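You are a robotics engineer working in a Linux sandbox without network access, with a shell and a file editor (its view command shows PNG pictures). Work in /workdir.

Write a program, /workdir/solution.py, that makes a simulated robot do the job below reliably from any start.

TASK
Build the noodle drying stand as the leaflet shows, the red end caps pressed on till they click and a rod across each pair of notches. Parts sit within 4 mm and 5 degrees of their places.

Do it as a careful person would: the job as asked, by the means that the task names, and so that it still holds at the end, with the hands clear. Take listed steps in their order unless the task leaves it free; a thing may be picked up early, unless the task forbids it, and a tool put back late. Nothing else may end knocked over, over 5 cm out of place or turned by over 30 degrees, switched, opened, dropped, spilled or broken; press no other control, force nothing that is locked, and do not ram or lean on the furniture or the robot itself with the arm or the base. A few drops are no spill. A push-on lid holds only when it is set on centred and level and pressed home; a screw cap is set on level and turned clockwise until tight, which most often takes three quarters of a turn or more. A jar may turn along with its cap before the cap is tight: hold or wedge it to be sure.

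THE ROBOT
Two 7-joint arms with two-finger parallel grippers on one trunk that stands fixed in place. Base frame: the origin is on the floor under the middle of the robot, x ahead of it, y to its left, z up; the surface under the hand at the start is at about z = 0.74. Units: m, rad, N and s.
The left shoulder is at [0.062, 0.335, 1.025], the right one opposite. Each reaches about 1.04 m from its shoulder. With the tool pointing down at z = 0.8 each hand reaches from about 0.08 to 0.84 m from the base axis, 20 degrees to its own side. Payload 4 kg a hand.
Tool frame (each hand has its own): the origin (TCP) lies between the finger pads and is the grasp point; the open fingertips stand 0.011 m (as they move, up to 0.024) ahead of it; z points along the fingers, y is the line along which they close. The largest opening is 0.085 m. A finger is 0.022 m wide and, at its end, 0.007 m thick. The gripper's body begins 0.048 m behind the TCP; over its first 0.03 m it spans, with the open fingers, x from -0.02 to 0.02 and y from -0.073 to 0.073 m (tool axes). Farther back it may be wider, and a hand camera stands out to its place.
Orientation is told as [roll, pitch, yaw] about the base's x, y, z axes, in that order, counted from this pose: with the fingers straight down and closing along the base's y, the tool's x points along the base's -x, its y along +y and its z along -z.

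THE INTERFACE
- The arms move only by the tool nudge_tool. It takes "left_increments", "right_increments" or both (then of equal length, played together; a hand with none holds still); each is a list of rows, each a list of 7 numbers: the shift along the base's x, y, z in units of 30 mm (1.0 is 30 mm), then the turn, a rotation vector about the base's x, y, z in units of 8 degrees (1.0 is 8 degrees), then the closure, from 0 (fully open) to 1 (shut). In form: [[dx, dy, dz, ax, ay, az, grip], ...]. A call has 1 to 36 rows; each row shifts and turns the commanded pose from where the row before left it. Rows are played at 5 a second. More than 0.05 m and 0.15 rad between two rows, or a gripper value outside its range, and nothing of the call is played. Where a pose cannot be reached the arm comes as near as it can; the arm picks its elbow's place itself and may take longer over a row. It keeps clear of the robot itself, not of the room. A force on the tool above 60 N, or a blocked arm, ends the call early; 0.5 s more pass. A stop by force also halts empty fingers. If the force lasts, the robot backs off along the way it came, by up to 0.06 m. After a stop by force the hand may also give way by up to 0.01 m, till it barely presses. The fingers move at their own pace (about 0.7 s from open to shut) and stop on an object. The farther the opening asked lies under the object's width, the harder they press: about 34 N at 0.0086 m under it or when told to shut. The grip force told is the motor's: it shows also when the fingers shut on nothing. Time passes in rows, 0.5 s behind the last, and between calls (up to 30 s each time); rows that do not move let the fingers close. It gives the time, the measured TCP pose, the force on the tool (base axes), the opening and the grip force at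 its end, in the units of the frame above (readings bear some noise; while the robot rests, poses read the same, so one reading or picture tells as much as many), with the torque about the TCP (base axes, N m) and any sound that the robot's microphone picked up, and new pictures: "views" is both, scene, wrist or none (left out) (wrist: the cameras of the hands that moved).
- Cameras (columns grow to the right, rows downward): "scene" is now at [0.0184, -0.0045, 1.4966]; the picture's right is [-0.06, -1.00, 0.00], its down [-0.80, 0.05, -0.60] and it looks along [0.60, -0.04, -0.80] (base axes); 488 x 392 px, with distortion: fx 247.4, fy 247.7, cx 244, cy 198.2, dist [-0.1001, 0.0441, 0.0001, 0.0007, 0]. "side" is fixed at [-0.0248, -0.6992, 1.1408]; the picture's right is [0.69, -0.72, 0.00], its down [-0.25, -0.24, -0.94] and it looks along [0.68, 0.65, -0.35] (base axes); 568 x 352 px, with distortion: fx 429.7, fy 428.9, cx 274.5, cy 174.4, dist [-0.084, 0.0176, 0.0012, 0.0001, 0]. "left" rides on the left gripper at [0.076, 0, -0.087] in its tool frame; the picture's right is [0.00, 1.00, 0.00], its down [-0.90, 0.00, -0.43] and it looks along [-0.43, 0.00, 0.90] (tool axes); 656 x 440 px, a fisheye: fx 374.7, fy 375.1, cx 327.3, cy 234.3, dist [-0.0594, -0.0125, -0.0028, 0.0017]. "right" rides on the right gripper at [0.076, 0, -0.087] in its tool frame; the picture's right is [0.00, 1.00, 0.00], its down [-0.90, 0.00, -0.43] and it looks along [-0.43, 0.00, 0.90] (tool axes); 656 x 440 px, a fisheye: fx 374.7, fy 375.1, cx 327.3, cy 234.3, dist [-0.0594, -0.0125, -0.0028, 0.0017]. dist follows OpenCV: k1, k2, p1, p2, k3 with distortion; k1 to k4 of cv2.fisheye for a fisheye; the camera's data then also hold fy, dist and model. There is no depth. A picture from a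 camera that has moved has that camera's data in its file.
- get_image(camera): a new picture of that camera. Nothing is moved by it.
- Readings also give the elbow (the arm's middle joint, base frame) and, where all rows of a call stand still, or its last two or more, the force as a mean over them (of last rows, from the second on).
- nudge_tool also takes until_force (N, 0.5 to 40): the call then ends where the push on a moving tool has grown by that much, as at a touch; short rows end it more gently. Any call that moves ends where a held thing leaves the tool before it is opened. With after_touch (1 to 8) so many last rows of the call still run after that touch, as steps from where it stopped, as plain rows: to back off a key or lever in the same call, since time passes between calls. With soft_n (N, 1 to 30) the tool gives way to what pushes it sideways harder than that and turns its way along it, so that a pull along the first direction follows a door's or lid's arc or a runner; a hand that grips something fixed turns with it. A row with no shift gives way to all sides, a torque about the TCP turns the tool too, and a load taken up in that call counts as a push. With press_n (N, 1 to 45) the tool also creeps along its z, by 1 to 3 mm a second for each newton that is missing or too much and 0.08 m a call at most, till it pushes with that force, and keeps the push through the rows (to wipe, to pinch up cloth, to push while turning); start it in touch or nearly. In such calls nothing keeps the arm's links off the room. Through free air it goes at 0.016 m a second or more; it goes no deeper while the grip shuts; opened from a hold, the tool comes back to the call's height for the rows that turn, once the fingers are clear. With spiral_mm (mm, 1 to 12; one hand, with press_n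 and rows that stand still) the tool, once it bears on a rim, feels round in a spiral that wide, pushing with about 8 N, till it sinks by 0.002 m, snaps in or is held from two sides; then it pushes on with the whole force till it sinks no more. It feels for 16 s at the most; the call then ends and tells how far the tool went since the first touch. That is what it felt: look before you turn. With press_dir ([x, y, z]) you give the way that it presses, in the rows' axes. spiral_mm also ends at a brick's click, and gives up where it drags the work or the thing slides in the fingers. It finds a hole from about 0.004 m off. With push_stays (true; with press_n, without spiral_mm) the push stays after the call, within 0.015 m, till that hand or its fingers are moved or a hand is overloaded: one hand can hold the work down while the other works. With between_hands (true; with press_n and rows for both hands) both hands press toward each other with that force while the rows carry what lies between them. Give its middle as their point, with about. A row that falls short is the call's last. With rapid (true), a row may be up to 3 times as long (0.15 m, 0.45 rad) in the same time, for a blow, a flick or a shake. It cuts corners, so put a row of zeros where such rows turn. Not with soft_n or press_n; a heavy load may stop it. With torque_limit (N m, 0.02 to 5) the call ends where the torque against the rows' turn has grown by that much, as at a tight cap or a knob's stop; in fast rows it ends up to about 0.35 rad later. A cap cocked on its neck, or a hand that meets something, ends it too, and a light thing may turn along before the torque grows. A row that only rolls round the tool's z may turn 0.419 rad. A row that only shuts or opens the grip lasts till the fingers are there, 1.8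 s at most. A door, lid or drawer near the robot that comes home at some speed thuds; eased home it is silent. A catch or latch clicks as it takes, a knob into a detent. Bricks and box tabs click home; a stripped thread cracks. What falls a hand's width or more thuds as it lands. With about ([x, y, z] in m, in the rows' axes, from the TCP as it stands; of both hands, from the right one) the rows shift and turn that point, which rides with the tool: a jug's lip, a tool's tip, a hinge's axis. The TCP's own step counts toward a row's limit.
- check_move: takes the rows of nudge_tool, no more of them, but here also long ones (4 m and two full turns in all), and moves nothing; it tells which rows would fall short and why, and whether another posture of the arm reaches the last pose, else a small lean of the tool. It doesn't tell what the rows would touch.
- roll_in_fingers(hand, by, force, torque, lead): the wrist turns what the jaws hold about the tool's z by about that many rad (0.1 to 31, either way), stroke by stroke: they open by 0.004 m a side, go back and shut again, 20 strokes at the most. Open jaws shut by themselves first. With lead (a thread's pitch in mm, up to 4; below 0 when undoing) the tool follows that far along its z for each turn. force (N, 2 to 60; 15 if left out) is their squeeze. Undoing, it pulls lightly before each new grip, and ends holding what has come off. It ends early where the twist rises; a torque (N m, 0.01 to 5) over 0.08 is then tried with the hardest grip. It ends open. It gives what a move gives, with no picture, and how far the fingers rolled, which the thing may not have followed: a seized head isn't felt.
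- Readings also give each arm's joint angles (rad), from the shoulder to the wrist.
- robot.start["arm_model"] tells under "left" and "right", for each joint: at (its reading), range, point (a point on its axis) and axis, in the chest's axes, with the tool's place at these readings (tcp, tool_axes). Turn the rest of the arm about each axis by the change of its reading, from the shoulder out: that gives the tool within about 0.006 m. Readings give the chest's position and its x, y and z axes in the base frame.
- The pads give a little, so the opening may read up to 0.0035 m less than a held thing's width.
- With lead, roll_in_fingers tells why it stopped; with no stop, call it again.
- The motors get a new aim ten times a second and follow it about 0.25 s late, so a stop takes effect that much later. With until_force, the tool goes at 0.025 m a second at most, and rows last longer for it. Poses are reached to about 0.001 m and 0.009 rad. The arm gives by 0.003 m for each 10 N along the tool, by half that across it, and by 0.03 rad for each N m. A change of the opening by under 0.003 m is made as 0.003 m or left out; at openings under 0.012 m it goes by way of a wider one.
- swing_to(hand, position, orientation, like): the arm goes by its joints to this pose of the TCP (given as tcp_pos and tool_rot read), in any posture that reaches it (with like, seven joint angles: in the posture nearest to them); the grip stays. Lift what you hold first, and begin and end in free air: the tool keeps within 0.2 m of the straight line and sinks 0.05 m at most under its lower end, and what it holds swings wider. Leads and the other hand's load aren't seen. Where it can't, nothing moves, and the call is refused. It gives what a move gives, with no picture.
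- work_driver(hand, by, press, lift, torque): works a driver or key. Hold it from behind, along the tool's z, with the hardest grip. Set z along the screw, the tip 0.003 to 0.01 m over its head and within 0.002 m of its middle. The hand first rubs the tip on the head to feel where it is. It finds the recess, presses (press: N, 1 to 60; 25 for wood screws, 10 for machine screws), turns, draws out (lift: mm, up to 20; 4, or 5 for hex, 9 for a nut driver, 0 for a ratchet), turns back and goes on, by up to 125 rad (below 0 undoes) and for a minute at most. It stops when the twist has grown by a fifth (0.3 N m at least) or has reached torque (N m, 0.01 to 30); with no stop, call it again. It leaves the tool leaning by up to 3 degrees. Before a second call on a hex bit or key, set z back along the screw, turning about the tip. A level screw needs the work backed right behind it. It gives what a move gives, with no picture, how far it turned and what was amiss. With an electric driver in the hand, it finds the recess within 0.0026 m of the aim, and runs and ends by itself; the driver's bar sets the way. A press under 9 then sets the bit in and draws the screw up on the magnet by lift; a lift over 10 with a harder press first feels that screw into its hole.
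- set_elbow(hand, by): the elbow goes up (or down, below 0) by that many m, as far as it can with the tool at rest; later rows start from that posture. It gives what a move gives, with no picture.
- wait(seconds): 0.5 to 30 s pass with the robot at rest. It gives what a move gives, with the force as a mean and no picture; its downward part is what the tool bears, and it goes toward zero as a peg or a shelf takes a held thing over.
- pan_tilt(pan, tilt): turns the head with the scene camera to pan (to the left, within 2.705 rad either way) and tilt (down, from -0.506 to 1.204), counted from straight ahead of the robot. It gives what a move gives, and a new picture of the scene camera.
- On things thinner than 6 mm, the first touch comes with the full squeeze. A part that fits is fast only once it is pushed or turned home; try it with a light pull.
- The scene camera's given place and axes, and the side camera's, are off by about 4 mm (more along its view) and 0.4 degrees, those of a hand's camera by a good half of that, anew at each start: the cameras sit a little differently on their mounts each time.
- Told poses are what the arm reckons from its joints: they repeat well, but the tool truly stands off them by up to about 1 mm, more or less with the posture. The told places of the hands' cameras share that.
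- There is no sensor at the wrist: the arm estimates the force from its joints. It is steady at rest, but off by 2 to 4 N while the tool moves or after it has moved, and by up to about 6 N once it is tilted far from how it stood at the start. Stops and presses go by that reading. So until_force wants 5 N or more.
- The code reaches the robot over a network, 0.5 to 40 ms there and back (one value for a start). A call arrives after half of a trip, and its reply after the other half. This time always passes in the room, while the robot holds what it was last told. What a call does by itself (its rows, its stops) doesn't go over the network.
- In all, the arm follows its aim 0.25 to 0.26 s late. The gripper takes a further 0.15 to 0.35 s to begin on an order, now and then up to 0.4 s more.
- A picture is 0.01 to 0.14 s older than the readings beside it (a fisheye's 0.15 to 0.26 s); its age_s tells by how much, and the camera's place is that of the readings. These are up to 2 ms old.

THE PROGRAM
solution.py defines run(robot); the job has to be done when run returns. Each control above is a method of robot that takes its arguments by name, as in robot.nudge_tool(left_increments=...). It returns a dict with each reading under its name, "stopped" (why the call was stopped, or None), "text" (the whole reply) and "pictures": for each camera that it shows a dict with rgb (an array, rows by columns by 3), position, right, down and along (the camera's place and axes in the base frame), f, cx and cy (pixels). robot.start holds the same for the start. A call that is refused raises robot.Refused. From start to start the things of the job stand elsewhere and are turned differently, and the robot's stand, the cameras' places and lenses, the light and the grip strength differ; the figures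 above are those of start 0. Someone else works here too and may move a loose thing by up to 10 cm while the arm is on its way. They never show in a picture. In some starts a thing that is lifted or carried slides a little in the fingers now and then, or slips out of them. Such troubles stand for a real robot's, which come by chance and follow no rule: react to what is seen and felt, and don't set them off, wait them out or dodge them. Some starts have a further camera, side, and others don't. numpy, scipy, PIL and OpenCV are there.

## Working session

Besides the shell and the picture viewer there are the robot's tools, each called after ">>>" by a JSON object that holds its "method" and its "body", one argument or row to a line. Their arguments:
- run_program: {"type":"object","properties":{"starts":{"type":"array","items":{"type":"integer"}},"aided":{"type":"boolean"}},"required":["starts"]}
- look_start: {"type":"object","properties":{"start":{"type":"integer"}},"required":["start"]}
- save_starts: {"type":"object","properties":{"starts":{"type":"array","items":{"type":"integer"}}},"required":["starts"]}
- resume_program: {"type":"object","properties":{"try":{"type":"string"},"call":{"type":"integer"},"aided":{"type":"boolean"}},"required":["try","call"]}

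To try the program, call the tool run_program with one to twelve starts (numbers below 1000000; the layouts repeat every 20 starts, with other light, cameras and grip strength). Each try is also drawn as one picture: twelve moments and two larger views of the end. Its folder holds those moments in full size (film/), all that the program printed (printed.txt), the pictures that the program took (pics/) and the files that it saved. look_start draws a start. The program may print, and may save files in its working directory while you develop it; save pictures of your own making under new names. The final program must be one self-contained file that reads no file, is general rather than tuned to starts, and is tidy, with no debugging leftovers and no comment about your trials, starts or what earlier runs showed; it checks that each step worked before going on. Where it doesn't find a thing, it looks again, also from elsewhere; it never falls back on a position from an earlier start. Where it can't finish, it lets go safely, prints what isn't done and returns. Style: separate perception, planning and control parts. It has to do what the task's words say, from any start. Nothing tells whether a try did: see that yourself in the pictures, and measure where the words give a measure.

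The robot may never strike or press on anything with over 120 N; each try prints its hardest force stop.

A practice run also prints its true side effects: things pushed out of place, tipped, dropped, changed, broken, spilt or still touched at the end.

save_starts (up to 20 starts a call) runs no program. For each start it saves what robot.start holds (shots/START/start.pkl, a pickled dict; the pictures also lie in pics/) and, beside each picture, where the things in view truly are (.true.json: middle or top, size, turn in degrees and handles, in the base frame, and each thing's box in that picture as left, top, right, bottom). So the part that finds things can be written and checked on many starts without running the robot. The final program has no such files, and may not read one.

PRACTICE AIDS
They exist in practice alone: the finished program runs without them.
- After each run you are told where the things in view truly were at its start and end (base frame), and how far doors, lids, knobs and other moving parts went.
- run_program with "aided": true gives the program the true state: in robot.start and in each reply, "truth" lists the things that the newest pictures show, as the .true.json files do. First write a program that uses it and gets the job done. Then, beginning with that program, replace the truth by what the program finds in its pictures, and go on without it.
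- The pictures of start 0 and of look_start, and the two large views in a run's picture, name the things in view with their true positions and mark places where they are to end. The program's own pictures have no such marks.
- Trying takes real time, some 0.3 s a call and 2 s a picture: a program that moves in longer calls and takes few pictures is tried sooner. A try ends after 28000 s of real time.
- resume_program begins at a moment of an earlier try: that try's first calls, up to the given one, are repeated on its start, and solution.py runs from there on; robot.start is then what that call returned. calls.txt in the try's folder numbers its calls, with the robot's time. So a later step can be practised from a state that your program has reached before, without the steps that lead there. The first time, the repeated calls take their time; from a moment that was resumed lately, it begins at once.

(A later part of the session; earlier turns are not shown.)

```bash
cd /workdir && sed -n 420,730p src/2_perception.py
```

```text
def find_base(view):
    """The base's rough pose: the oblong of its size that is warmest in colour against its border."""
    plan = Plan((0.52, 0), 0.6, 0.004)
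    top = NOMINAL_TABLE + BASE_SIZE[2]
    colours, shown = colour_map(view, plan.points(top))
    warmth = (colours[..., 0] - colours[..., 2]) * shown
    candidates = []
    for angle in np.radians(np.arange(-90, 90, 3)):
        image = plan.turned(warmth, angle)
        score = 2 * plan.mean(image, *BASE_SIZE[:2]) - plan.mean(image, *BASE_SIZE[:2] + 0.04)
        row, column = np.unravel_index(score.argmax(), score.shape)
        place = plan.place(row, column, top - BASE_SIZE[2] / 2, angle)
        candidates.append((score.max(), Pose(place, turn(angle * UP))))
    return max(candidates, key=lambda c: c[0])[1]


def find_leaflet(views, base):
    """The leaflet behind the base, from the line along which its white foot meets the table."""
    plan, table = Plan(base.p, 0.5, 0.004), base.p[2] - BASE_SIZE[2] / 2
    white = share(views, plan.points(table), "white")
    ahead = np.arctan2(base.R[1, 0], base.R[0, 0])
    candidates = []
    for angle in ahead + np.radians(np.arange(-20, 21)):
        strips = plan.mean(plan.turned(white, angle), 0.008, LEAFLET_WIDTH)
        score = np.roll(strips, -2, 1) - np.roll(strips, 2, 1)
        row, column = np.unravel_index(score.argmax(), score.shape)
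        candidates.append((score.max(), Pose(plan.place(row, column, table, angle), turn(angle * UP))))
    strength, pose = max(candidates, key=lambda c: c[0])
    if strength < 0.3:
        return None
    return fit_body(Body("leaflet", pose), views, (), LYING_FLAT, reaches=(10, 6, 4, 2)).body


def guess_standing_posts(views, plan, table):
    """Where a post may stand: at every height, brown between two edges as far apart as its own."""
    feet = plan.points(table)
    likely = share(views, feet + 0.14 * UP, "brown") > 0.2
    feet = feet[likely][:30000, None]
    total = count = 0
    for view, z in itertools.product(views if len(feet) else (), np.linspace(0.04, 0.14, 5)):
        aside = POST_RADIUS * unit(np.cross(UP, feet - view.pose.p))
        pixels = [view.project(feet + z * UP + s * aside) for s in (0, 1, -1)]
        flanks = np.minimum(*(view.sample(p, view.materials["edge"]) for p in pixels[1:]))
        shown = view.shows(pixels[0])
        total, count = total + shown * flanks * view.sample(pixels[0], view.materials["brown"]), count + shown
    score = np.zeros(likely.shape, np.float32)
    score.flat[np.flatnonzero(likely)[:30000]] = total / np.maximum(count, 10)
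    for _, row, column in plan.peaks(score, 0.02, 0.08, 8):
        yield [Pose(plan.place(row, column, table + POST_LENGTH / 2))]


def guess_caps(views, plan, level):
    red = share(views, plan.points(level + CAP_RADIUS), "red")
    score = plan.mean(red, 0.018, 0.018) - plan.mean(red, 0.06, 0.06)
    for _, row, column in plan.peaks(score, 0.014, 0.2, 8):
        place = plan.place(row, column, level + CAP_RADIUS)
        yield [Pose(place)] + [Pose(place, axes_along(heading(a))) for a in np.arange(6) * np.pi / 6]


def guess_sticks(kind, views, plan, level):
    """Where a part may lie on a level: between two straight edges as long and as far apart as its own."""
    z = level + THICKNESS[kind] / 2
    slopes = shading_slopes(views, plan.points(level + RAIL_HEIGHT if kind == "rail" else z))
    colour = share(views, plan.points(z), MATERIAL[kind])
    shift = int(round(THICKNESS[kind] / 2 / plan.step))
    angles = np.radians(np.arange(0, 180, 2))
    scores = []
    for angle in angles:
        across = plan.turned(slopes[..., 0] * np.cos(angle) - slopes[..., 1] * np.sin(angle), angle)
        edges = np.abs(plan.mean(across, LENGTH[kind], 0.004))
        inside = ramp(plan.mean(plan.turned(colour, angle), LENGTH[kind], 0.006), 0.3, 1)
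        scores.append(plan.turned(inside * np.minimum(np.roll(edges, shift, 0), np.roll(edges, -shift, 0)), -angle))
    scores = np.array(scores)
    best = scores.max(0)
    taken = []
    for _, row, column in plan.peaks(best, 0.008, 0.008, 200):
        pose = Pose(plan.place(row, column, z), axes_along(heading(angles[scores[:, row, column].argmax()])))
        if not any(np.hypot(*other.unmap(pose.p)[:2]) < 0.015 for other in taken) and len(taken) < 10:
            taken.append(pose)
            ways = {"rod": [0 * X], "post": [0 * X, np.pi * X], "rail": np.outer(np.arange(4), np.pi / 2 * UP)}
            yield [pose.spun(way) for way in ways[kind]]


def guesses(kind, views, plan, table):
    """Groups of poses at which a part may be, the likeliest first: one group for each place."""
    if kind == "post":
        yield from guess_standing_posts(views, plan, table)
    for level in table + np.array(LEVELS[kind]):
        yield from guess_caps(views, plan, level) if kind == "cap" else guess_sticks(kind, views, plan, level)


def spine(body):
    return body.pose.map(np.outer(np.linspace(-0.4, 0.4, 9) * LENGTH[body.kind], UP))


def is_upright(part):
    return abs(part.pose.axis[2]) > 0.85


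def overlap(body, other):
    return np.median(other.distance(spine(body))) < 0.002


def has_its_colour(body, views):
    return share(views, spine(body)[None], MATERIAL[body.kind]).mean() > 0.35


def settle(part, views, others, table):
    """A found part, put straight where it very nearly stands or lies flat, and a cap the right way round."""
    kind, pose = part.kind, part.pose
    leeway = {"cap": 0.7, "post": 0.04}.get(kind, 0.03)
    upright = np.hypot(*pose.axis[:2]) < leeway
    if not upright and abs(pose.axis[2]) > 1.03 * leeway:
        return part
    axis = unit(pose.axis * ((0, 0, 1) if upright else (1, 1, 0)))
    ways = [axes_along(axis) @ turn(quarter * np.pi / 2 * UP) for quarter in range(4)]
    axes = max(ways, key=lambda R: R[:, 0] @ pose.R[:, 0])
    if kind == "rail" and axes[:, 0] @ pose.R[:, 0] < 0.97:
        return part
    half = np.ptp(part_points(kind) @ axes[2]) / 2
    heights = table + half + np.array([0, BASE_SIZE[2]])
    z = next((z for z in heights if abs(z - pose.p[2]) < 0.004), pose.p[2])
    part = part.at(Pose((*pose.p[:2], z), axes))
    if kind == "cap":
        flipped = part.at(part.pose.spun(np.pi * X))
        part = flipped if hollowness(flipped, views, others) > hollowness(part, views, others) else part
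    return fit_body(part, views, others, LYING_FLAT * (1, 1, 0.1, 0.01, 0.01, 2)).body


def hollowness(cap, views, others):
    """How much the end that should be open looks it: below zero if plain, zero if not in sight."""
    face = cap.pose @ Pose(-CAP_LENGTH / 2 * UP)
    rings = np.array([ring_edge(face, radius, 12)[:, :3] for radius in (0.0025, 0.0075)])
    ratios = []
    for view in views:
        colours, shown = colour_map(view, rings)
        if unit(face.p - view.pose.p) @ face.axis > 0.25 and shown.all() and not view.hidden(rings[0], others, 0).any():
            ratios.append(np.divide(*colours[..., 0].mean(1)))
    return 0.8 - np.median(ratios) if ratios else 0.0


def could_be_there(part, table, known):
    """Whether a part is not in the table, in a known body or behind the leaflet."""
    for body in known:
        inside = body.pose.unmap(part.pose.p)
        behind = inside[0] > inside[2] * np.tan(LEAFLET_LEAN) - 0.005 and abs(inside[1]) < LEAFLET_WIDTH / 2
        if overlap(part, body) or body.kind == "leaflet" and behind:
            return False
    return part.pose.map(part_points(part.kind))[:, 2].min() > table - 0.004


def find_parts(kind, wanted, views, plan, table, known):
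    """Up to so many parts of a kind, other than the known bodies. Doubtful ones count only if no sure ones do."""
    def take(fit):
        if len(found) < wanted and could_be_there(fit.body, table, known + found):
            found.append(settle(fit.body, views, solids_of(known + found), table))

    found, doubtful = [], []
    for poses in guesses(kind, views, plan, table) if wanted else ():
        bodies, solids = [Body(kind, pose) for pose in poses], solids_of(known + found)
        if not could_be_there(bodies[0], table, known + found):
            continue
        if kind != "cap" and not is_upright(bodies[0]):
            bodies += [scan(body, views, solids) for body in bodies]
        fit = best_fit(bodies, views, solids, leeway=LYING_ANYHOW, reaches=(6, 4, 2, 2))
        if fit.good and has_its_colour(fit.body, views):
            take(fit) if fit.support > SURE_FIT - 0.1 * is_upright(fit.body) else doubtful.append(fit)
        if len(found) == wanted:
            break
    for fit in sorted(doubtful, key=lambda fit: -fit.support):
        take(fit)
    return found


def find_clutter(views, plan, table, known):
    """Points in the low things on the table that are none of the known bodies."""
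    standing = cv2.morphologyEx((share(views, plan.points(table + 0.004), "thing") > 0.75).astype(np.uint8),
                                cv2.MORPH_OPEN, np.ones((2, 2), np.uint8)) > 0
    points = plan.points(table + 0.004)[standing]
    for body in known:
        near = np.min([body.distance(points + z * UP) for z in (0, 0.012)], axis=0)
        points = points[near > 0.005]
    layers = [points]
    while len(points) and len(layers) < 8:
        points = points + 0.004 * UP
        points = points[share(views, points[:, None], "thing")[:, 0] > 0.95]
        layers.append(points)
    return np.vstack(layers)


def calibrate(views, base):
    """The mounting error of the views' camera and the base's pose, from views of the base.

    Besides these, each view gets a small error of its own, for the arm's posture.
    """
    loose = LYING_FLAT + [0.01, 0.01, 0.005, 0, 0, 0]
    leeway = np.r_[MOUNT_ERROR, 0.02, 0.02, TABLE_ERROR, 1e-5, 1e-5, 0.1, np.tile(ARM_ERROR, len(views))]
    x = np.zeros(len(leeway))
    for view in views:
        view.remount(x[:6])
    fits = [fit_body(Body("base", base), [view], (), loose, reaches=(12, 8, 6, 4, 2)) for view in views]
    used = [(view, fit.pose) for view, fit in zip(views, fits) if fit.sides > 0.8 and fit.count > 60]
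    if len(used) < 5:
        return None
    views, poses = zip(*used)
    for _ in range(3):
        common = Pose(base.p + x[6:9], turn(x[9:12]) @ base.R)
        slopes, offsets = [], []
        for i, (view, pose) in enumerate(zip(views, poses)):
            m, mine = Matches(view, Body("base", pose), (), 2.0), slice(12 + 6 * i, 18 + 6 * i)
            rows = np.zeros((len(m.points), len(x)))
            rows[:, :6], rows[:, 6:12] = -m.slopes(view.pose), m.slopes(Pose(common.p))
            rows[:, mine] = m.slopes(Pose(view.tool.p))
            lead = np.r_[pose.p - common.p, turn_vector(pose.R @ common.R.T)]
            slopes.append(rows)
            offsets.append(m.offsets + rows[:, 6:12] @ lead - rows[:, mine] @ x[mine])
        x = x + robust_step(np.vstack(slopes), np.concatenate(offsets), x, leeway, 20.0)
        common = Pose(base.p + x[6:9], turn(x[9:12]) @ base.R)
        poses = [fit_body(Body("base", common), [view.remount(x[:6])], reaches=(4, 2)).pose for view in views]
    return x[:6], common


def fit_load(load, view):
    """The held part's fit in the room's frame. It may have slid or swung between the pads."""
    def fit(poses, leeway):
        return best_fit([load.at(view.tool @ pose) for pose in poses], [view],
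                        leeway=leeway, axes=view.tool.R, reaches=(8, 6, 4, 2))

    best, slid = fit([load.pose], AS_GRASPED), fit([load.pose], SLID)
    if not best.good:
        steps, grip = (0, 0.007, -0.007, 0.014, -0.014), 0.012 * UP
        slid = fit([Pose(grip + (x, 0, z), turn(swing * Y)) @ load.pose.shifted(-grip)
                    for x, z, swing in itertools.product(steps, steps, (0, 0.12, -0.12, 0.25, -0.25))], SLID)
    return slid if slid.support > best.support + 0.08 else best


def misfit(part, wanted):
    """How far and by what angle a part is off the wanted one."""
    along = part.pose.axis @ wanted.pose.axis
    angle = np.arccos(np.clip(abs(along) if part.kind in ("rail", "rod") else along, -1, 1))
    return np.array([np.linalg.norm(part.pose.p - wanted.pose.p), angle])


class Bench:
    """What is known of the table and of the things on it."""

    def __init__(self, base):
        self.table = base.p[2] - BASE_SIZE[2] / 2
        self.stand, self.leaflet, self.loose = Body("base", base), None, []
        self.clutter, self.area = np.zeros((0, 3)), None

    def bodies(self, but=None):
        return [body for body in [self.stand, self.leaflet, *self.loose] if body and body is not but]

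    def is_in_the_way(self, part):
        """Whether a loose part lies on the base or right beside it."""
        return (np.abs(self.stand.pose.unmap(spine(part))[:, :2]) < BASE_SIZE[:2] / 2 + 0.01).all(1).any()

    def floor_under(self, part):
        on_base = (np.abs(self.stand.pose.unmap(part.pose.p)[:2]) < BASE_SIZE[:2] / 2).all()
        return self.table + BASE_SIZE[2] * on_base

    def lacking(self, kind):
        """How many parts of a kind are neither in the stand nor found."""
        return (len(SEATS[kind]) - sum(seat[0] == kind for seat in self.stand.filled)
                - sum(part.kind == kind for part in self.loose))

    def refit_stand(self, views, others=(), search=False):
        """Bring the stand's pose up to date, and tell whether it was seen."""
        others = [*others, *solids_of(self.bodies(self.stand))]
        fit = fit_body(self.stand, views, others)
        for view in views if search else ():
            if fit.sides < 0.6:
                rough = find_base(view)
                rough = max((rough, rough.spun(np.pi * UP)), key=lambda pose: pose.R[:, 0] @ self.stand.pose.R[:, 0])
                fit = fit_body(self.stand.at(Pose([*rough.p[:2], self.stand.pose.p[2]], rough.R)), views, (),
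                               LYING_FLAT, reaches=(12, 8, 6, 4, 2))
        if fit.sides >= 0.6:
            self.stand = fit.body
        return fit.sides >= 0.6

    def check_seat(self, seat, views):
        """Mark a seat as filled or empty where the pictures show it clearly, and tell whether it is filled."""
        wanted, rest = self.stand.seated(seat), self.stand.without(seat)
        fit = fit_body(wanted, views, rest.solids(), SEATED)
        in_place = (misfit(fit.body, wanted) < SEAT_TOLERANCE[seat[0]]).all()
        if fit.good and in_place:
            self.stand = self.stand.including(seat)
        elif fit.good or fit.count > 20 and (fit.sides < 0.4 or seat[0] == "rod" and fit.ends < 0.3):
            self.stand = rest
        return seat in self.stand.filled

    def survey(self, views):
        """Find everything anew."""
        self.loose = []
        if not self.refit_stand(views, search=True):
            return
        for seat in ORDER:
            self.check_seat(seat, views)
        self.leaflet = find_leaflet(views, self.stand.pose) or self.leaflet
        plan = Plan(self.stand.pose.p + 0.05 * Y, 0.55, 0.002)
        for kind in ("rail", "post", "cap", "rod"):
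            self.loose += find_parts(kind, self.lacking(kind), views, plan, self.table, self.bodies())
        self.clutter = find_clutter(views, Plan(plan.centre, 0.6, 0.003), self.table, self.bodies())
        if self.area is None:
            parts = [self.stand, *self.loose]
            self.area = Delaunay(np.vstack([part.pose.map(part_points(part.kind))[::7, :2] for part in parts]))
```

```bash
cd /workdir && cat src/3_planning.py
```

```text
# =============================================================================
# Planning: reach, clearance, grasps, releases, routes and viewpoints
# =============================================================================
# Options are weighed by a cost without unit: 1 is a slight drawback, 5 a last resort.

FINGER_PLAY = 0.013         # how much wider than a part the fingers open
FLOOR_GAP = 0.0017          # between a fingertip and what the part lies on
LEAST_GAP, EASY_GAP, TRAVEL_GAP = 0.001, 0.012, 0.018
HOVER = 0.012               # between a held part and its seat's mouth, for the last look
STANDOFF = 0.05             # between the open hand and its grasp, for the last look
ROW_STRIDE = (0.045, 0.13)
JOINT_COMFORT = np.array([0.4, 0.3, 0.4, 0.5, 0.4, 0.25, 0.4])      # wanted distance from a joint's limit
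LOWEST_VIEW, OVER_THE_STAND, HIGHEST_ROUTE = 0.975, 0.99, 1.2

# How far a part sinks from its first touch to its seat.
SINKING = {"post": HOLE_DEPTH, "rail": PIN_LENGTH, "cap": PIN_LENGTH - RAIL_HEIGHT, "rod": NOTCH_DEPTH}

# Grasps: places along the part (a rod's towards the camera), and how far the fingertips reach past them.
GRASP_PLACES = {"post": (0.043, 0.015), "rail": (0.0, 0.036, -0.036), "cap": (0.0,), "rod": (0.012, 0.022, 0.032)}
GRASP_DEPTHS = {"post": (0.0135, 0.005), "rail": (0.006,), "cap": (0.007, 0.003), "rod": (0.008, 0.005)}
GRASP_TILTS = (0.0, 0.25, -0.25, 0.5, -0.5, 0.8, -0.8, 1.1, -1.1)
GRASP_ROLLS = (0.0, 0.25, -0.25, 0.5, -0.5)
STRADDLE = {"post": 0.008, "rail": 0.0, "cap": 0.011, "rod": 0.006}      # openings for dragging a part
SPINS = np.arange(24) * np.pi / 12


def sweep(start, goal, laps=0, stride=ROW_STRIDE):
    """The poses on the straight way to the goal, turning about the vertical by so many more laps."""
    (lean, yaw), (goal_lean, goal_yaw) = lean_and_yaw(start.R), lean_and_yaw(goal.R)
    shift, leaning, swing = goal.p - start.p, goal_lean - lean, wrap(goal_yaw - yaw) + 2 * np.pi * laps
    count = int(max(np.linalg.norm(shift) / stride[0], (np.linalg.norm(leaning) + abs(swing)) / stride[1])) + 1
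    return [Pose(start.p + t * shift, tool_axes(lean + t * leaning, yaw + t * swing))
            for t in np.arange(1, count + 1) / count]


def pose_error(pose, goal):
    return np.r_[goal.p - pose.p, turn_vector(goal.R @ pose.R.T)]


def pose_gaps(pose, goal):
    """The distance and the angle between two poses."""
    return np.linalg.norm(pose_error(pose, goal).reshape(2, 3), axis=1)


class Chain:
    """An arm's joints, to foresee how it will follow a way."""

    def __init__(self, start, hand):
        model = start["arm_model"][hand]
        chest = Pose(start["chest position"], Rotation.from_matrix(np.transpose(start["chest axes"])).as_matrix())
        self.rest, self.limits = np.array(model["at"]), np.array(model["range"])
        self.points, self.axes = chest.map(model["point"]), unit(np.array(model["axis"])) @ chest.R.T
        self.tool = chest @ Pose(model["tcp"], Rotation.from_matrix(np.transpose(model["tool_axes"])).as_matrix())

    def forward(self, joints):
        """The tool's pose and its Jacobian."""
        place, axes, points, hinges = np.zeros(3), np.eye(3), [], []
        for point, hinge, R in zip(self.points, self.axes, turn(self.axes * (joints - self.rest)[:, None])):
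            points.append(place + axes @ point)
            hinges.append(axes @ hinge)
            axes = axes @ R
            place = points[-1] - axes @ point
        tool = Pose(place, axes) @ self.tool
        return tool, np.hstack([np.cross(hinges, tool.p - points), hinges]).T

    def follow(self, joints, poses):
        """The strain of following the poses with the least motion of the joints, and the joints at the end."""
        worst = 0.0
        for pose in poses + 3 * poses[-1:]:
            tool, jacobian = self.forward(joints)
            error = pose_error(tool, pose)
            joints = joints + jacobian.T @ np.linalg.solve(jacobian @ jacobian.T + 2e-4 * np.eye(6), error)
            spare = np.minimum(joints - self.limits[:, 0], self.limits[:, 1] - joints)
            if spare[[3, 5, 6]].min() < -0.1:
                return np.inf, joints
            worst = max(worst, 3 * (np.maximum(1 - spare / JOINT_COMFORT, 0) ** 2).sum())
        return (worst if np.abs(error).max() < 0.002 and spare[[3, 5, 6]].min() > 0.03 else np.inf), joints


class Posture:
    """An arm with its tool's pose and its joint angles, as it is or as it will be."""

    def __init__(self, chain, tool, joints):
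        self.chain, self.tool, self.joints = chain, tool, np.array(joints)

    def reach(self, goal):
        """The strain of going to the goal the better way round, the laps for that, and the posture there."""
        swing = wrap(lean_and_yaw(goal.R)[1] - lean_and_yaw(self.tool.R)[1])
        best = np.inf, 0, self
        for laps in (0, -1 if swing > 0 else 1):
            detour = 0.06 * abs(swing + 2 * np.pi * laps)
            if detour < best[0]:
                strain, joints = self.chain.follow(self.joints, sweep(self.tool, goal, laps, (0.08, 0.3)))
                if strain + detour < best[0]:
                    best = strain + detour, laps, Posture(self.chain, goal, joints)
        return best


class Space:
    """What a hand and its load have to keep clear of: the table, known bodies and clutter."""

    def __init__(self, bodies, table, clutter=np.zeros((0, 3))):
        self.table, self.clutter = table, cKDTree(clutter)
        self.pieces = [piece.solids() for body in bodies for piece in body.pieces()]
        self.bounds = []
        for solids in self.pieces:
            corners = [s.pose.p + sign * np.abs(s.pose.R) @ s.half for s in solids for sign in (1, -1)]
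            self.bounds.append((np.min(corners, axis=0) - 0.03, np.max(corners, axis=0) + 0.03))

    def gaps(self, points, margins=0.0):
        """The points' least distance from each body that is near them."""
        margins = np.broadcast_to(margins, len(points))
        lowest, highest = points.min(0), points.max(0)
        gaps = [np.inf]
        for solids, (low, high) in zip(self.pieces, self.bounds):
            if (low < highest).all() and (high > lowest).all():
                near = ((points > low) & (points < high)).all(1)
                if near.any():
                    gaps.append(min((solid.distance(points[near]) - margins[near]).min() for solid in solids))
        return np.array(gaps)

    def clutter_gap(self, points):
        low = points[points[:, 2] < self.table + 0.06]
        return self.clutter.query(low, distance_upper_bound=0.03)[0].min(initial=np.inf)

    def crowding(self, tool, shifts, opening):
        """The cost of having the hand at this pose and at these shifts from it."""
        points, margins = hand_points(millimetres(opening))
        points = tool.map(points)
        if points[:, 2].min() < self.table + LEAST_GAP or self.gaps(points, margins).min() < LEAST_GAP:
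            return np.inf
        points = np.vstack([points] + [points + shift for shift in shifts])
        gaps = self.gaps(points, np.tile(margins, len(shifts) + 1))
        if gaps.min() < LEAST_GAP:
            return np.inf
        tightness = np.maximum(1 - np.r_[gaps, self.clutter_gap(points)] / EASY_GAP, 0)
        return (3 * tightness ** 2 + 6 * tightness ** 8).sum()

    def lets_pass(self, tool, opening, load):
        """Whether the hand and its load (a body in the tool's frame, or None) can travel through this pose."""
        points, margins = hand_points(millimetres(opening))
        if load:
            carried = load.pose.map(part_points(load.kind))
            points, margins = np.vstack([points, carried]), np.r_[margins, np.zeros(len(carried))]
        points = tool.map(points)
        return min(points[:, 2].min() - self.table, self.clutter_gap(points),
                   self.gaps(points, margins).min()) > TRAVEL_GAP


def route(posture, goal, space, opening, load):
    """The way to the goal: up to the lowest height at which it is free, across, and down."""
    start, laps = posture.tool, posture.reach(goal)[1]
    for rise in np.arange(0, HIGHEST_ROUTE - min(start.p[2], goal.p[2]), 0.015):
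        height = min(start.p[2], goal.p[2]) + rise
        first, last = (pose.shifted(max(height - pose.p[2], 0) * UP) for pose in (start, goal))
        across = sweep(first, last, laps)
        if all(space.lets_pass(pose, opening, load) for pose in [last, first] + across[:-1]):
            break
    else:
        return None
    pause = [first] if height > start.p[2] else []
    return sweep(start, first) + pause + across + (sweep(last, last) + sweep(last, goal)) * int(height > goal.p[2])


class Stop:
    """A pose for the tool, the shift by which it backs out of there, and what choosing it costs."""

    def __init__(self, tool, cost=0.0, way_out=None):
        self.tool = tool
        self.way_out = STANDOFF * along_pads(tool.R[:, 1]) if way_out is None else way_out
        self.cost = cost + 2 * np.arccos(np.clip(-tool.axis[2], -1, 1)) ** 2

    @property
    def entry(self):
        return self.tool.shifted(self.way_out)

    @property
    def overhead(self):
        """The entry, raised to where a load passes over the stand."""
        return self.entry.shifted(max(OVER_THE_STAND - self.entry.p[2], 0) * UP)

    def shifts(self):
        """Shifts from the stop along the way out, and on upward."""
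        count = int(np.ceil(np.linalg.norm(self.way_out) / 0.026))
        out = np.outer(np.arange(1, count + 1) / count, self.way_out)
        return np.vstack([out, self.way_out + np.outer((0.04, 0.09, 0.15), UP)])


def along_pads(closing):
    """The steepest direction in the plane of the pads."""
    return unit(UP - closing * closing[2])


def easiest(posture, stops, space, opening, bound=np.inf, onward=None):
    """The cost of the stop that is cheapest with crowding and strain, and that stop (None: none under bound).

    onward(stop, posture there, bound) tells the cost of what has to follow.
    """
    best = None
    for stop in sorted(stops, key=lambda stop: stop.cost):
        cost = stop.cost
        if cost >= bound:
            break
        cost += space.crowding(stop.tool, stop.shifts(), opening)
        if cost >= bound:
            continue
        strain, _, there = posture.reach(stop.tool)
        cost += strain
        if cost < bound:
            cost += 0.5 * there.reach(stop.overhead)[0] + (onward(stop, there, bound - cost) if onward else 0)
        if cost < bound:
            bound, best = cost, stop
    return (bound if best else np.inf), best


def round_closing_lines(part):
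    axis = part.pose.axis
    if is_upright(part):
        return [unit(np.cross(axis, heading(spin))) for spin in SPINS[::2]]
    return [turn(roll * axis) @ unit(np.cross(axis, s * UP)) for s in (1, -1) for roll in GRASP_ROLLS]


def closing_lines(part):
    """The directions along which the fingers may close on a part."""
    if part.kind == "rail":
        return [s * line for line in part.pose.R.T[:2] if abs(line[2]) < 0.75 for s in (1, -1)]
    return round_closing_lines(part)


def grasp_axes(closing, tilt):
    """The tool's axes with the fingers as steep as they can be on that line, then tilted about it."""
    ahead = turn(tilt * closing) @ -along_pads(closing)
    return np.column_stack([np.cross(closing, ahead), closing, ahead])


def fingertips(opening, reach):
    """The corners of the fingertips in the tool's frame."""
    return np.array([(x, s * y, reach) for x in both(FINGER_WIDTH) for s in (1, -1)
                     for y in (opening / 2, opening / 2 + 0.007)])


def grasps(part, floor):
    """Every grasp of a part that keeps the fingertips over the floor and has enough of it between the pads."""
    kind, axis = part.kind, part.pose.axis
    tip = fingertip(THICKNESS[kind])
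    tips = fingertips(THICKNESS[kind] + FINGER_PLAY, tip)
    for closing, tilt in itertools.product(closing_lines(part), GRASP_TILTS):
        axes, up = grasp_axes(closing, tilt), along_pads(closing)
        ahead = axes[:, 2]
        across = np.cross(closing, axis)
        across = across if across @ ahead > 0 else -across
        for (i, place), (j, depth) in itertools.product(enumerate(GRASP_PLACES[kind]), enumerate(GRASP_DEPTHS[kind])):
            point = part.pose.p + axis * (place * np.sign(axes[:, 0] @ axis) if kind == "rod" else place)
            tool = Pose(point - (tip - depth) * ahead, axes)
            tool = tool.shifted(up * max(floor + FLOOR_GAP - tool.map(tips)[:, 2].min(), 0) / up[2])
            bite = ((tool.map(tips) - point) @ across).max()
            if bite > 0.0035:
                cost = 0.4 * (i + j + (tilt != 0)) + max(1 - bite / 0.007, 0)
                yield Stop(tool, cost)
                if abs(tilt) > 0.4:
                    yield Stop(tool, cost + 1, -0.15 * ahead)


def in_hand(part, tool):
    """The part in the tool's frame, as the closing pads leave it: in the middle and square to them."""
    pose = tool.inverse() @ part.pose
    axis = unit(pose.axis * (1, 0, 1))
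    x = np.cross(Y, axis)
    if part.kind == "rail":
        x = max((x, -x, Y, -Y), key=lambda way: way @ pose.R[:, 0])
    return Body(part.kind, Pose(pose.p * (1, 0, 1), axes_along(axis, x)))


def alike(part, present=None):
    """The poses in which a part is as good as in its own; a round one's spins count from its present pose."""
    flips = (0, np.pi) if part.kind in ("rail", "rod") else (0,)
    if part.kind == "rail":
        return [part.pose.spun(flip * X) for flip in flips]
    x = (present or part.pose).R[:, 0]
    ways = [Pose(part.pose.p, axes_along(part.pose.spun(flip * X).axis, x)) for flip in flips]
    return [way.spun(spin * UP) for way in ways for spin in SPINS]


def releases(goals, load, tool=None):
    """The stops at which the load is at one of the (cost, pose) goals; turning from the tool's pose costs."""
    stops = []
    for cost, pose in goals:
        there = pose @ load.pose.inverse()
        if there.axis[2] < 0.1 and abs(there.R[2, 1]) < 0.9:
            stops.append(Stop(there, cost + (min(3 * pose_gaps(tool, there)[1], 1) if tool else 0)))
    return stops


def first_lift(part):
    """How far a part has to rise to be free of a hole or a pin."""
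    return (0.008 + SINKING[part.kind] * (part.kind == "post" and is_upright(part) or part.pose.p[2] > 0.87)) * UP


def plan_fetch(posture, part, goals, space, floor, shunned, bound):
    """The cost and the stop of the best grasp from which the part can be taken to one of the goals."""
    opening, itself = THICKNESS[part.kind] + FINGER_PLAY, Space([part], -np.inf)
    points = part.pose.map(part_points(part.kind)) + first_lift(part)

    def onward(stop, there, bound):
        hand, margins = hand_points(millimetres(opening))
        way = np.vstack([np.outer(np.linspace(0, 1, 8), stop.way_out), stop.way_out + np.outer(np.arange(10), 0.018 * UP)])
        if (itself.gaps(stop.tool.map(hand), margins).min() < 0.002
                or space.gaps(np.vstack([points + shift for shift in way])).min() < -0.0015):
            return np.inf
        return easiest(there, releases(goals, in_hand(part, stop.tool)), space, opening, bound)[0]

    stops = list(grasps(part, floor))
    for stop in stops:
        stop.cost += 2 * sum((pose_gaps(stop.tool, pose) < (0.02, 0.2)).all() for pose in shunned)
    return easiest(posture, stops, space, opening, bound, onward)


def resting_places(part, space, area):
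    """(cost, pose) of free places in the area at which the part would lie better than it does."""
    def free(points, gap):
        return (area.find_simplex(points[:, :2]) >= 0).all() and min(space.gaps(points).min(), space.clutter_gap(points)) > gap

    kind, axis = part.kind, part.pose.axis
    low = space.table + THICKNESS[kind] / 2
    grid = Plan(part.pose.p, 0.5, 0.025).points(low).reshape(-1, 3)
    grid = grid[np.argsort(np.linalg.norm(grid - part.pose.p, axis=1))]
    spots = [spot for spot in grid if free(spot[None], 0.029)]
    lying = [axes_along(heading(spin)) for spin in SPINS[::3]]
    if kind == "cap":
        ways = [(0, low, axes_along(UP, heading(spin))) for spin in SPINS[::3]]
        ways += [(3, low, R @ turn(flip * UP)) for R in lying for flip in (0, np.pi) if axis[2] < 0.5]
    elif kind == "rail":
        ways = [(0, space.table + RAIL_HEIGHT / 2, R) for R in lying]
        rolls = (0.6, -0.6) if part.pose.R[2, 0] > -0.5 else (2.17, -2.17)
        ways += [(3, low + 0.014, R @ turn(roll * UP)) for R in lying for roll in rolls]
    else:
        ways = [(0, low, R @ turn(flip * UP)) for R in lying for flip in (0, np.pi)]
    goals = []
    for cost, z, R in ways:
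        poses = (Pose((*spot[:2], z), R) for spot in spots)
        roomy = (pose for pose in poses if free(pose.map(part_points(kind)), 0.018))
        goals += [(cost, pose) for pose in itertools.islice(roomy, 0, 13, 6)]
    return goals


def straddles(part):
    """Stops at which the fingertips, nearly shut, bear on top of a part."""
    tips = fingertips(STRADDLE[part.kind], fingertip(0))
    stops = []
    for closing, tilt in itertools.product(round_closing_lines(part), GRASP_TILTS):
        axes = grasp_axes(closing, tilt)
        for place in (0, 0.2, -0.2, 0.35, -0.35) if not is_upright(part) else (0,):
            top = part.pose.p + place * LENGTH[part.kind] * part.pose.axis
            top = top + 0.45 * THICKNESS[part.kind] * (UP if part.kind == "rail" else along_pads(closing))
            offsets = tips @ axes.T
            lowest = offsets[offsets @ along_pads(closing) < (offsets @ along_pads(closing)).min() + 0.002]
            stops.append(Stop(Pose(top - lowest.mean(0), axes), 5 * abs(place), 0.04 * along_pads(closing)))
    return stops


def way_to_room(part, space, area):
    """The level shift that gives a hemmed-in part the most room, or None."""
    points = part.pose.map(part_points(part.kind))
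    best, most = None, 0.0
    for spin, distance in itertools.product(SPINS, (0.03, 0.05, 0.08)):
        shift = distance * heading(spin)
        swept = np.vstack([points + t * shift for t in np.linspace(0.1, 1, 10)])
        if space.gaps(swept).min() > -0.0015 and (area.find_simplex(points[:, :2] + shift[:2]) >= 0).mean() > 0.6:
            room = min(space.gaps(points + shift).min(), space.clutter_gap(points + shift), 0.03) - 0.05 * distance
            best, most = (shift, room) if room > most else (best, most)
    return best


def viewpoints(target, lean, yaw, distance):
    """Stops from which the hand's camera sees the target, near to a wanted lean and yaw."""
    aim = CAMERA_PLACE + distance * CAMERA_AIM
    stops = []
    for dx, dy, swing in itertools.product(np.linspace(-0.6, 0.6, 9), np.linspace(-0.6, 0.6, 9), (0, 0.5, -0.5)):
        axes = tool_axes(np.array([lean[0] + dx, lean[1] + dy, 0]), yaw + swing)
        tool = Pose(target - axes @ aim, axes)
        stops.append(Stop(tool.shifted(tool.axis * max(LOWEST_VIEW - tool.p[2], 0) / tool.axis[2]), 0, 0.001 * UP))
        stops[-1].cost = 5 * (dx * dx + dy * dy) + abs(swing)
    return stops
```

```bash
cd /workdir && cat src/4_control.py src/dev.py
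```

```text
# =============================================================================
# Control: one arm with its fingers and its camera
# =============================================================================

SHIFT_UNIT, TURN_UNIT, MOST_ROWS = 0.03, np.radians(8), 36
FEELING_STRIDE = (0.003, 0.02)
TOUCH_FORCE, LIFT_FORCE = 7.0, 25.0
PARKED_JOINTS = [-0.8, 0.55, -0.6, 1.3, 0.3, 1.4, 1.9]


class Mishap(Exception):
    """A step did not go as planned, so that things have to be looked at anew."""


class Arm:
    """Moves one hand, and keeps track of what it holds (load: a body in the tool's frame)."""

    def __init__(self, robot, hand):
        self.robot, self.hand, self.side = robot, hand, SIDE[hand]
        self.chain = Chain(robot.start, hand)
        self.reading = robot.start
        self.opening, self.load, self.clicked = FULL_OPENING, None, False
        self.mount, self.table_colour = np.zeros(6), None
        self.home = Pose((0.50, 0.53 * self.side, 1.10), tool_axes(np.zeros(3), self.side * np.pi / 2))

    @property
    def tool(self):
        axes = Rotation.from_euler("xyz", self.reading[self.hand + "_tool_rot"]).as_matrix() @ FINGERS_DOWN
        return Pose(self.reading[self.hand + "_tcp_pos"], axes)

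    @property
    def posture(self):
        return Posture(self.chain, self.tool, self.reading[self.hand + "_joint angles"])

    @property
    def width(self):
        return self.reading[self.hand + "_grip_width"]

    @property
    def twisted(self):
        """Whether the shoulder has wound itself up or flipped over."""
        joints = self.posture.joints
        return joints[1] < 0 or np.abs(joints[[0, 2, 4]]).max() > 2.2

    def note(self, reading):
        self.reading = reading
        self.clicked |= any(line.startswith("heard") and ("snap" in line or "click" in line)
                            for line in reading["text"].splitlines())
        if self.load and self.width < THICKNESS[self.load.kind] - 0.006:
            kind, self.load = self.load.kind, None
            raise Mishap(f"a {kind} slipped out of the fingers")

    def play(self, poses, **how):
        """Lead the tool through the poses. Tells whether it was stopped on the way."""
        closure = float(np.clip(1 - self.opening / FULL_OPENING, 0, 1))
        steps = [pose_error(a, b) / np.repeat((SHIFT_UNIT, TURN_UNIT), 3) for a, b in zip([self.tool] + poses, poses)]
        rows = [[*map(float, step), closure] for step in steps]
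        for i in range(0, len(rows), MOST_ROWS):
            self.note(self.robot.nudge_tool(**{self.hand + "_increments": rows[i:i + MOST_ROWS]}, **how))
            if self.reading["stopped"]:
                return True
        return False

    def move(self, poses):
        """Follow the poses through free air and come to rest at the last."""
        for _ in range(3):
            if self.play(poses + poses[-1:]):
                raise Mishap("the arm was stopped: " + self.reading["stopped"])
            if (pose_gaps(self.tool, poses[-1]) < (0.002, 0.02)).all():
                return
            poses = sweep(self.tool, poses[-1])
        if (pose_gaps(self.tool, poses[-1]) > (0.005, 0.05)).any():
            raise Mishap("the arm fell short of a pose")

    def go(self, goal):
        self.move(sweep(self.tool, goal))

    def shift(self, vector):
        self.go(self.tool.shifted(vector))

    def feel(self, goal, force=TOUCH_FORCE):
        """Go slowly to the goal, but stop at a touch. Tells how far from it the tool ends."""
        self.play(sweep(self.tool, goal, stride=FEELING_STRIDE), until_force=force)
        return np.linalg.norm(goal.p - self.tool.p)

    def press(self, force, shift=np.zeros(3)):
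        """Push down with a force, and meanwhile slide by the shift."""
        way = sweep(self.tool, self.tool.shifted(shift), stride=FEELING_STRIDE)
        self.play([self.tool] * 7 + way, press_n=force, press_dir=[0, 0, -1])

    def grip(self, opening):
        if opening != self.opening:
            self.opening = opening
            self.play([self.tool] * 2)

    def rest(self, seconds):
        self.note(self.robot.wait(seconds=seconds))

    def unwind(self):
        """Bring the joints into their usual posture at the home pose."""
        angles = Rotation.from_matrix(self.home.R @ FINGERS_DOWN).as_euler("xyz")
        try:
            self.note(self.robot.swing_to(hand=self.hand, position=self.home.p.tolist(),
                                          orientation=angles.tolist(), like=PARKED_JOINTS))
        except self.robot.Refused:
            print(f"The {self.hand} arm keeps its posture.")

    def look(self):
        picture = self.robot.get_image(camera=self.hand)["pictures"][self.hand]
        return self.develop(View(picture, self.tool, self.width))

    def develop(self, view):
        """Give a view what is known of its camera."""
        if self.table_colour is not None:
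            view.materials = materials(view.rgb, self.table_colour)
        return view.remount(self.mount)


# ======================= DEV WRAPPER (not part of the final program) =======================
import pickle, time, traceback, sys, io, contextlib
LOG, TXT = [], []
class D: truth = {}; t = 0; tag = ''; job = None; n = 0; calls = 0
KIND = {'noodle rod': 'rod', 'notched rail': 'rail', 'post': 'post', 'red end cap': 'cap', 'wooden base': 'base'}
def say(*a): TXT.append('%6.1f c%d ' % (D.t, D.calls) + ' '.join(str(np.round(x, 3).tolist()) if isinstance(x, np.ndarray) else str(x) for x in a))
def mm(v): return np.round(np.asarray(v) * 1e3, 1).tolist()
def terr(b):
    c = [t for t in D.truth.get('now', []) if KIND.get(t['name']) == b.kind]
    if not c: return ''
    t = min(c, key=lambda t: np.linalg.norm(b.pose.p - t['centre']))
    return 'terr %s tilt %s' % (mm(b.pose.p - t['centre']), t['tilt'])
class Spy:
    def __init__(s, r): s.r = r; s.start = r.start; s.Refused = r.Refused
    def __getattr__(s, n):
        def f(**k):
            o = getattr(s.r, n)(**k); D.calls += 1; D.t = o.get('time_s', D.t)
            if o.get('truth'): D.truth['now'] = o['truth']
            x = [l[:150] for l in o['text'].split('\n') if l.startswith('heard') or 'out of reach' in l or 'fell short' in l]
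            if n == 'nudge_tool':
                h = 'left' if 'left_increments' in k else 'right'
                if x or o['stopped'] or 'until_force' in k or 'press_n' in k: say('   ', h, len(k[h + '_increments']), o[h + '_tcp_pos'], 'F', o[h + '_force'], 'w', o[h + '_grip_width'], (o['stopped'] or '')[:70], x or '')
            elif n != 'get_image': say('   ', n, x or '')
            if n in ('get_image', 'pan_tilt'): D.pic = dict(list(o['pictures'].values())[0])
            return o
        return f
def after(owner, name, post=None, pre=None):
    get = (lambda: owner[name]) if isinstance(owner, dict) else (lambda: getattr(owner, name))
    old = get()
    def new(*a, **k):
        if pre: pre(*a, **k)
        t = time.process_time(); r = old(*a, **k)
        if post: post(r, time.process_time() - t, *a, **k)
        return r
    owner.__setitem__(name, new) if isinstance(owner, dict) else setattr(owner, name, new)
def _look(v, dt, arm):
    d = D.pic; d['rgb'] = cv2.imencode('.jpg', d['rgb'], [1, 95])[1]; b = D.job.bench
    pk = lambda x: x and (x.kind, x.pose.p, x.pose.R, x.filled)
    v.idx = len(LOG)
    LOG.append(dict(t='pic', tag=D.tag, cam=arm.hand, pic=d, pose=(v.tool.p, v.tool.R), w=v.opening, truth=D.truth.get('now'), mount=arm.mount, colour=arm.table_colour,
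                    load=pk(arm.load), bodies=[pk(x) for x in b.bodies()], table=b.table, q=arm.posture.joints, views=None))
    say('  look', v.idx, D.tag, arm.hand)
after(Arm, 'look', _look)
def tag(t):
    def f(*a, **k): D.tag = t
    return f
def tl(T): l, y = lean_and_yaw(T.R); return 'at %s lean %s yaw %.1f' % (np.round(T.p, 3).tolist(), np.round(l[:2], 2).tolist(), y)
after(Job, 'take_views', pre=tag('survey'))
after(Job, 'pick', pre=lambda s, arm, part, stop: (tag('pick ' + part.kind)(), say('PICK', arm.hand, part.kind, part.pose.p, part.pose.axis, tl(stop.tool), 'out', stop.way_out, 'q', np.round(arm.posture.joints, 1))))
after(Job, 'choose', lambda r, dt, *a: say('  choose %.1fs' % dt))
after(Job, 'line_up', lambda r, dt, s, arm, seat, stop: say('  lined up', tl(r.tool)), lambda s, arm, seat, stop: tag('hover %s%d' % seat)())
after(Job, 'lower', lambda r, dt, s, arm, stop, off: (say('  lower', r, 'off', mm(arm.tool.p - stop.tool.p)), tag('done')()))
after(Job, 'learn_camera', lambda r, dt, s, arm: say('CAM', mm(arm.mount), terr(s.bench.stand)))
after(Job, 'press_home', pre=lambda s, seat: say('PRESS', seat))
after(Job, 'drag', lambda r, dt, *a: say('DRAGGED', r))
after(Job, 'set_down', pre=lambda s, arm, g: say('SETDOWN', len(g)))
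def _load(f, dt, load, v):
    p = v.tool.inverse() @ f.pose
    say('  load %.2f %.2f n%d' % (f.sides, f.ends, f.count), mm(p.p - load.pose.p), 'rot %.1f' % np.degrees(turn_vector(p.R @ load.pose.R.T)[1]), terr(f.body), '%.1fs' % dt)
after(globals(), 'fit_load', _load)
def _fit(f, dt, body, views, *a, **k):
    who = sys._getframe(2).f_code.co_name
    if who in ('pick', 'check_seat', 'refit_stand') and (len(views) == 1 or f.sides > 0.5 or who == 'refit_stand'):
        say('  %s %s %.2f %.2f n%d' % (who, body.kind, f.sides, f.ends, f.count), mm(f.pose.p - body.pose.p), 'rot %.1f' % np.degrees(pose_gaps(f.pose, body.pose)[1]), terr(f.body) if len(views) == 1 else '')
after(globals(), 'fit_body', _fit)
def _survey(r, dt, b, views):
    say('SURVEY %.1fs' % dt, [v.idx for v in views], 'filled', len(b.stand.filled), 'lacking', [b.lacking(k) for k in SEATS], [(p.kind, np.round(p.pose.p, 3).tolist(), round(float(p.pose.axis[2]), 1)) for p in b.loose if p.kind == (D.job.open_seats() or [[0]])[0][0]])
after(Bench, 'survey', _survey)
after(Job, '__init__', lambda r, dt, s, robot: setattr(D, 'job', s))
_run = run
def run(robot):
    global print
    real = print; out = []
    def print(*a): say('PRINT', *a); out.append(' '.join(a).replace('Looking again: ', ''))
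    t = time.process_time()
    try: _run(Spy(robot))
    except Exception: TXT.append(traceback.format_exc()); out.append(traceback.format_exc()[-500:])
    finally:
        pickle.dump(LOG, open('log.pkl', 'wb')); open('full.txt', 'w').write('\n'.join(TXT))
    real(' | '.join(out)[-700:], 'cpu %.0f' % (time.process_time() - t), 'pics', len(LOG))
```

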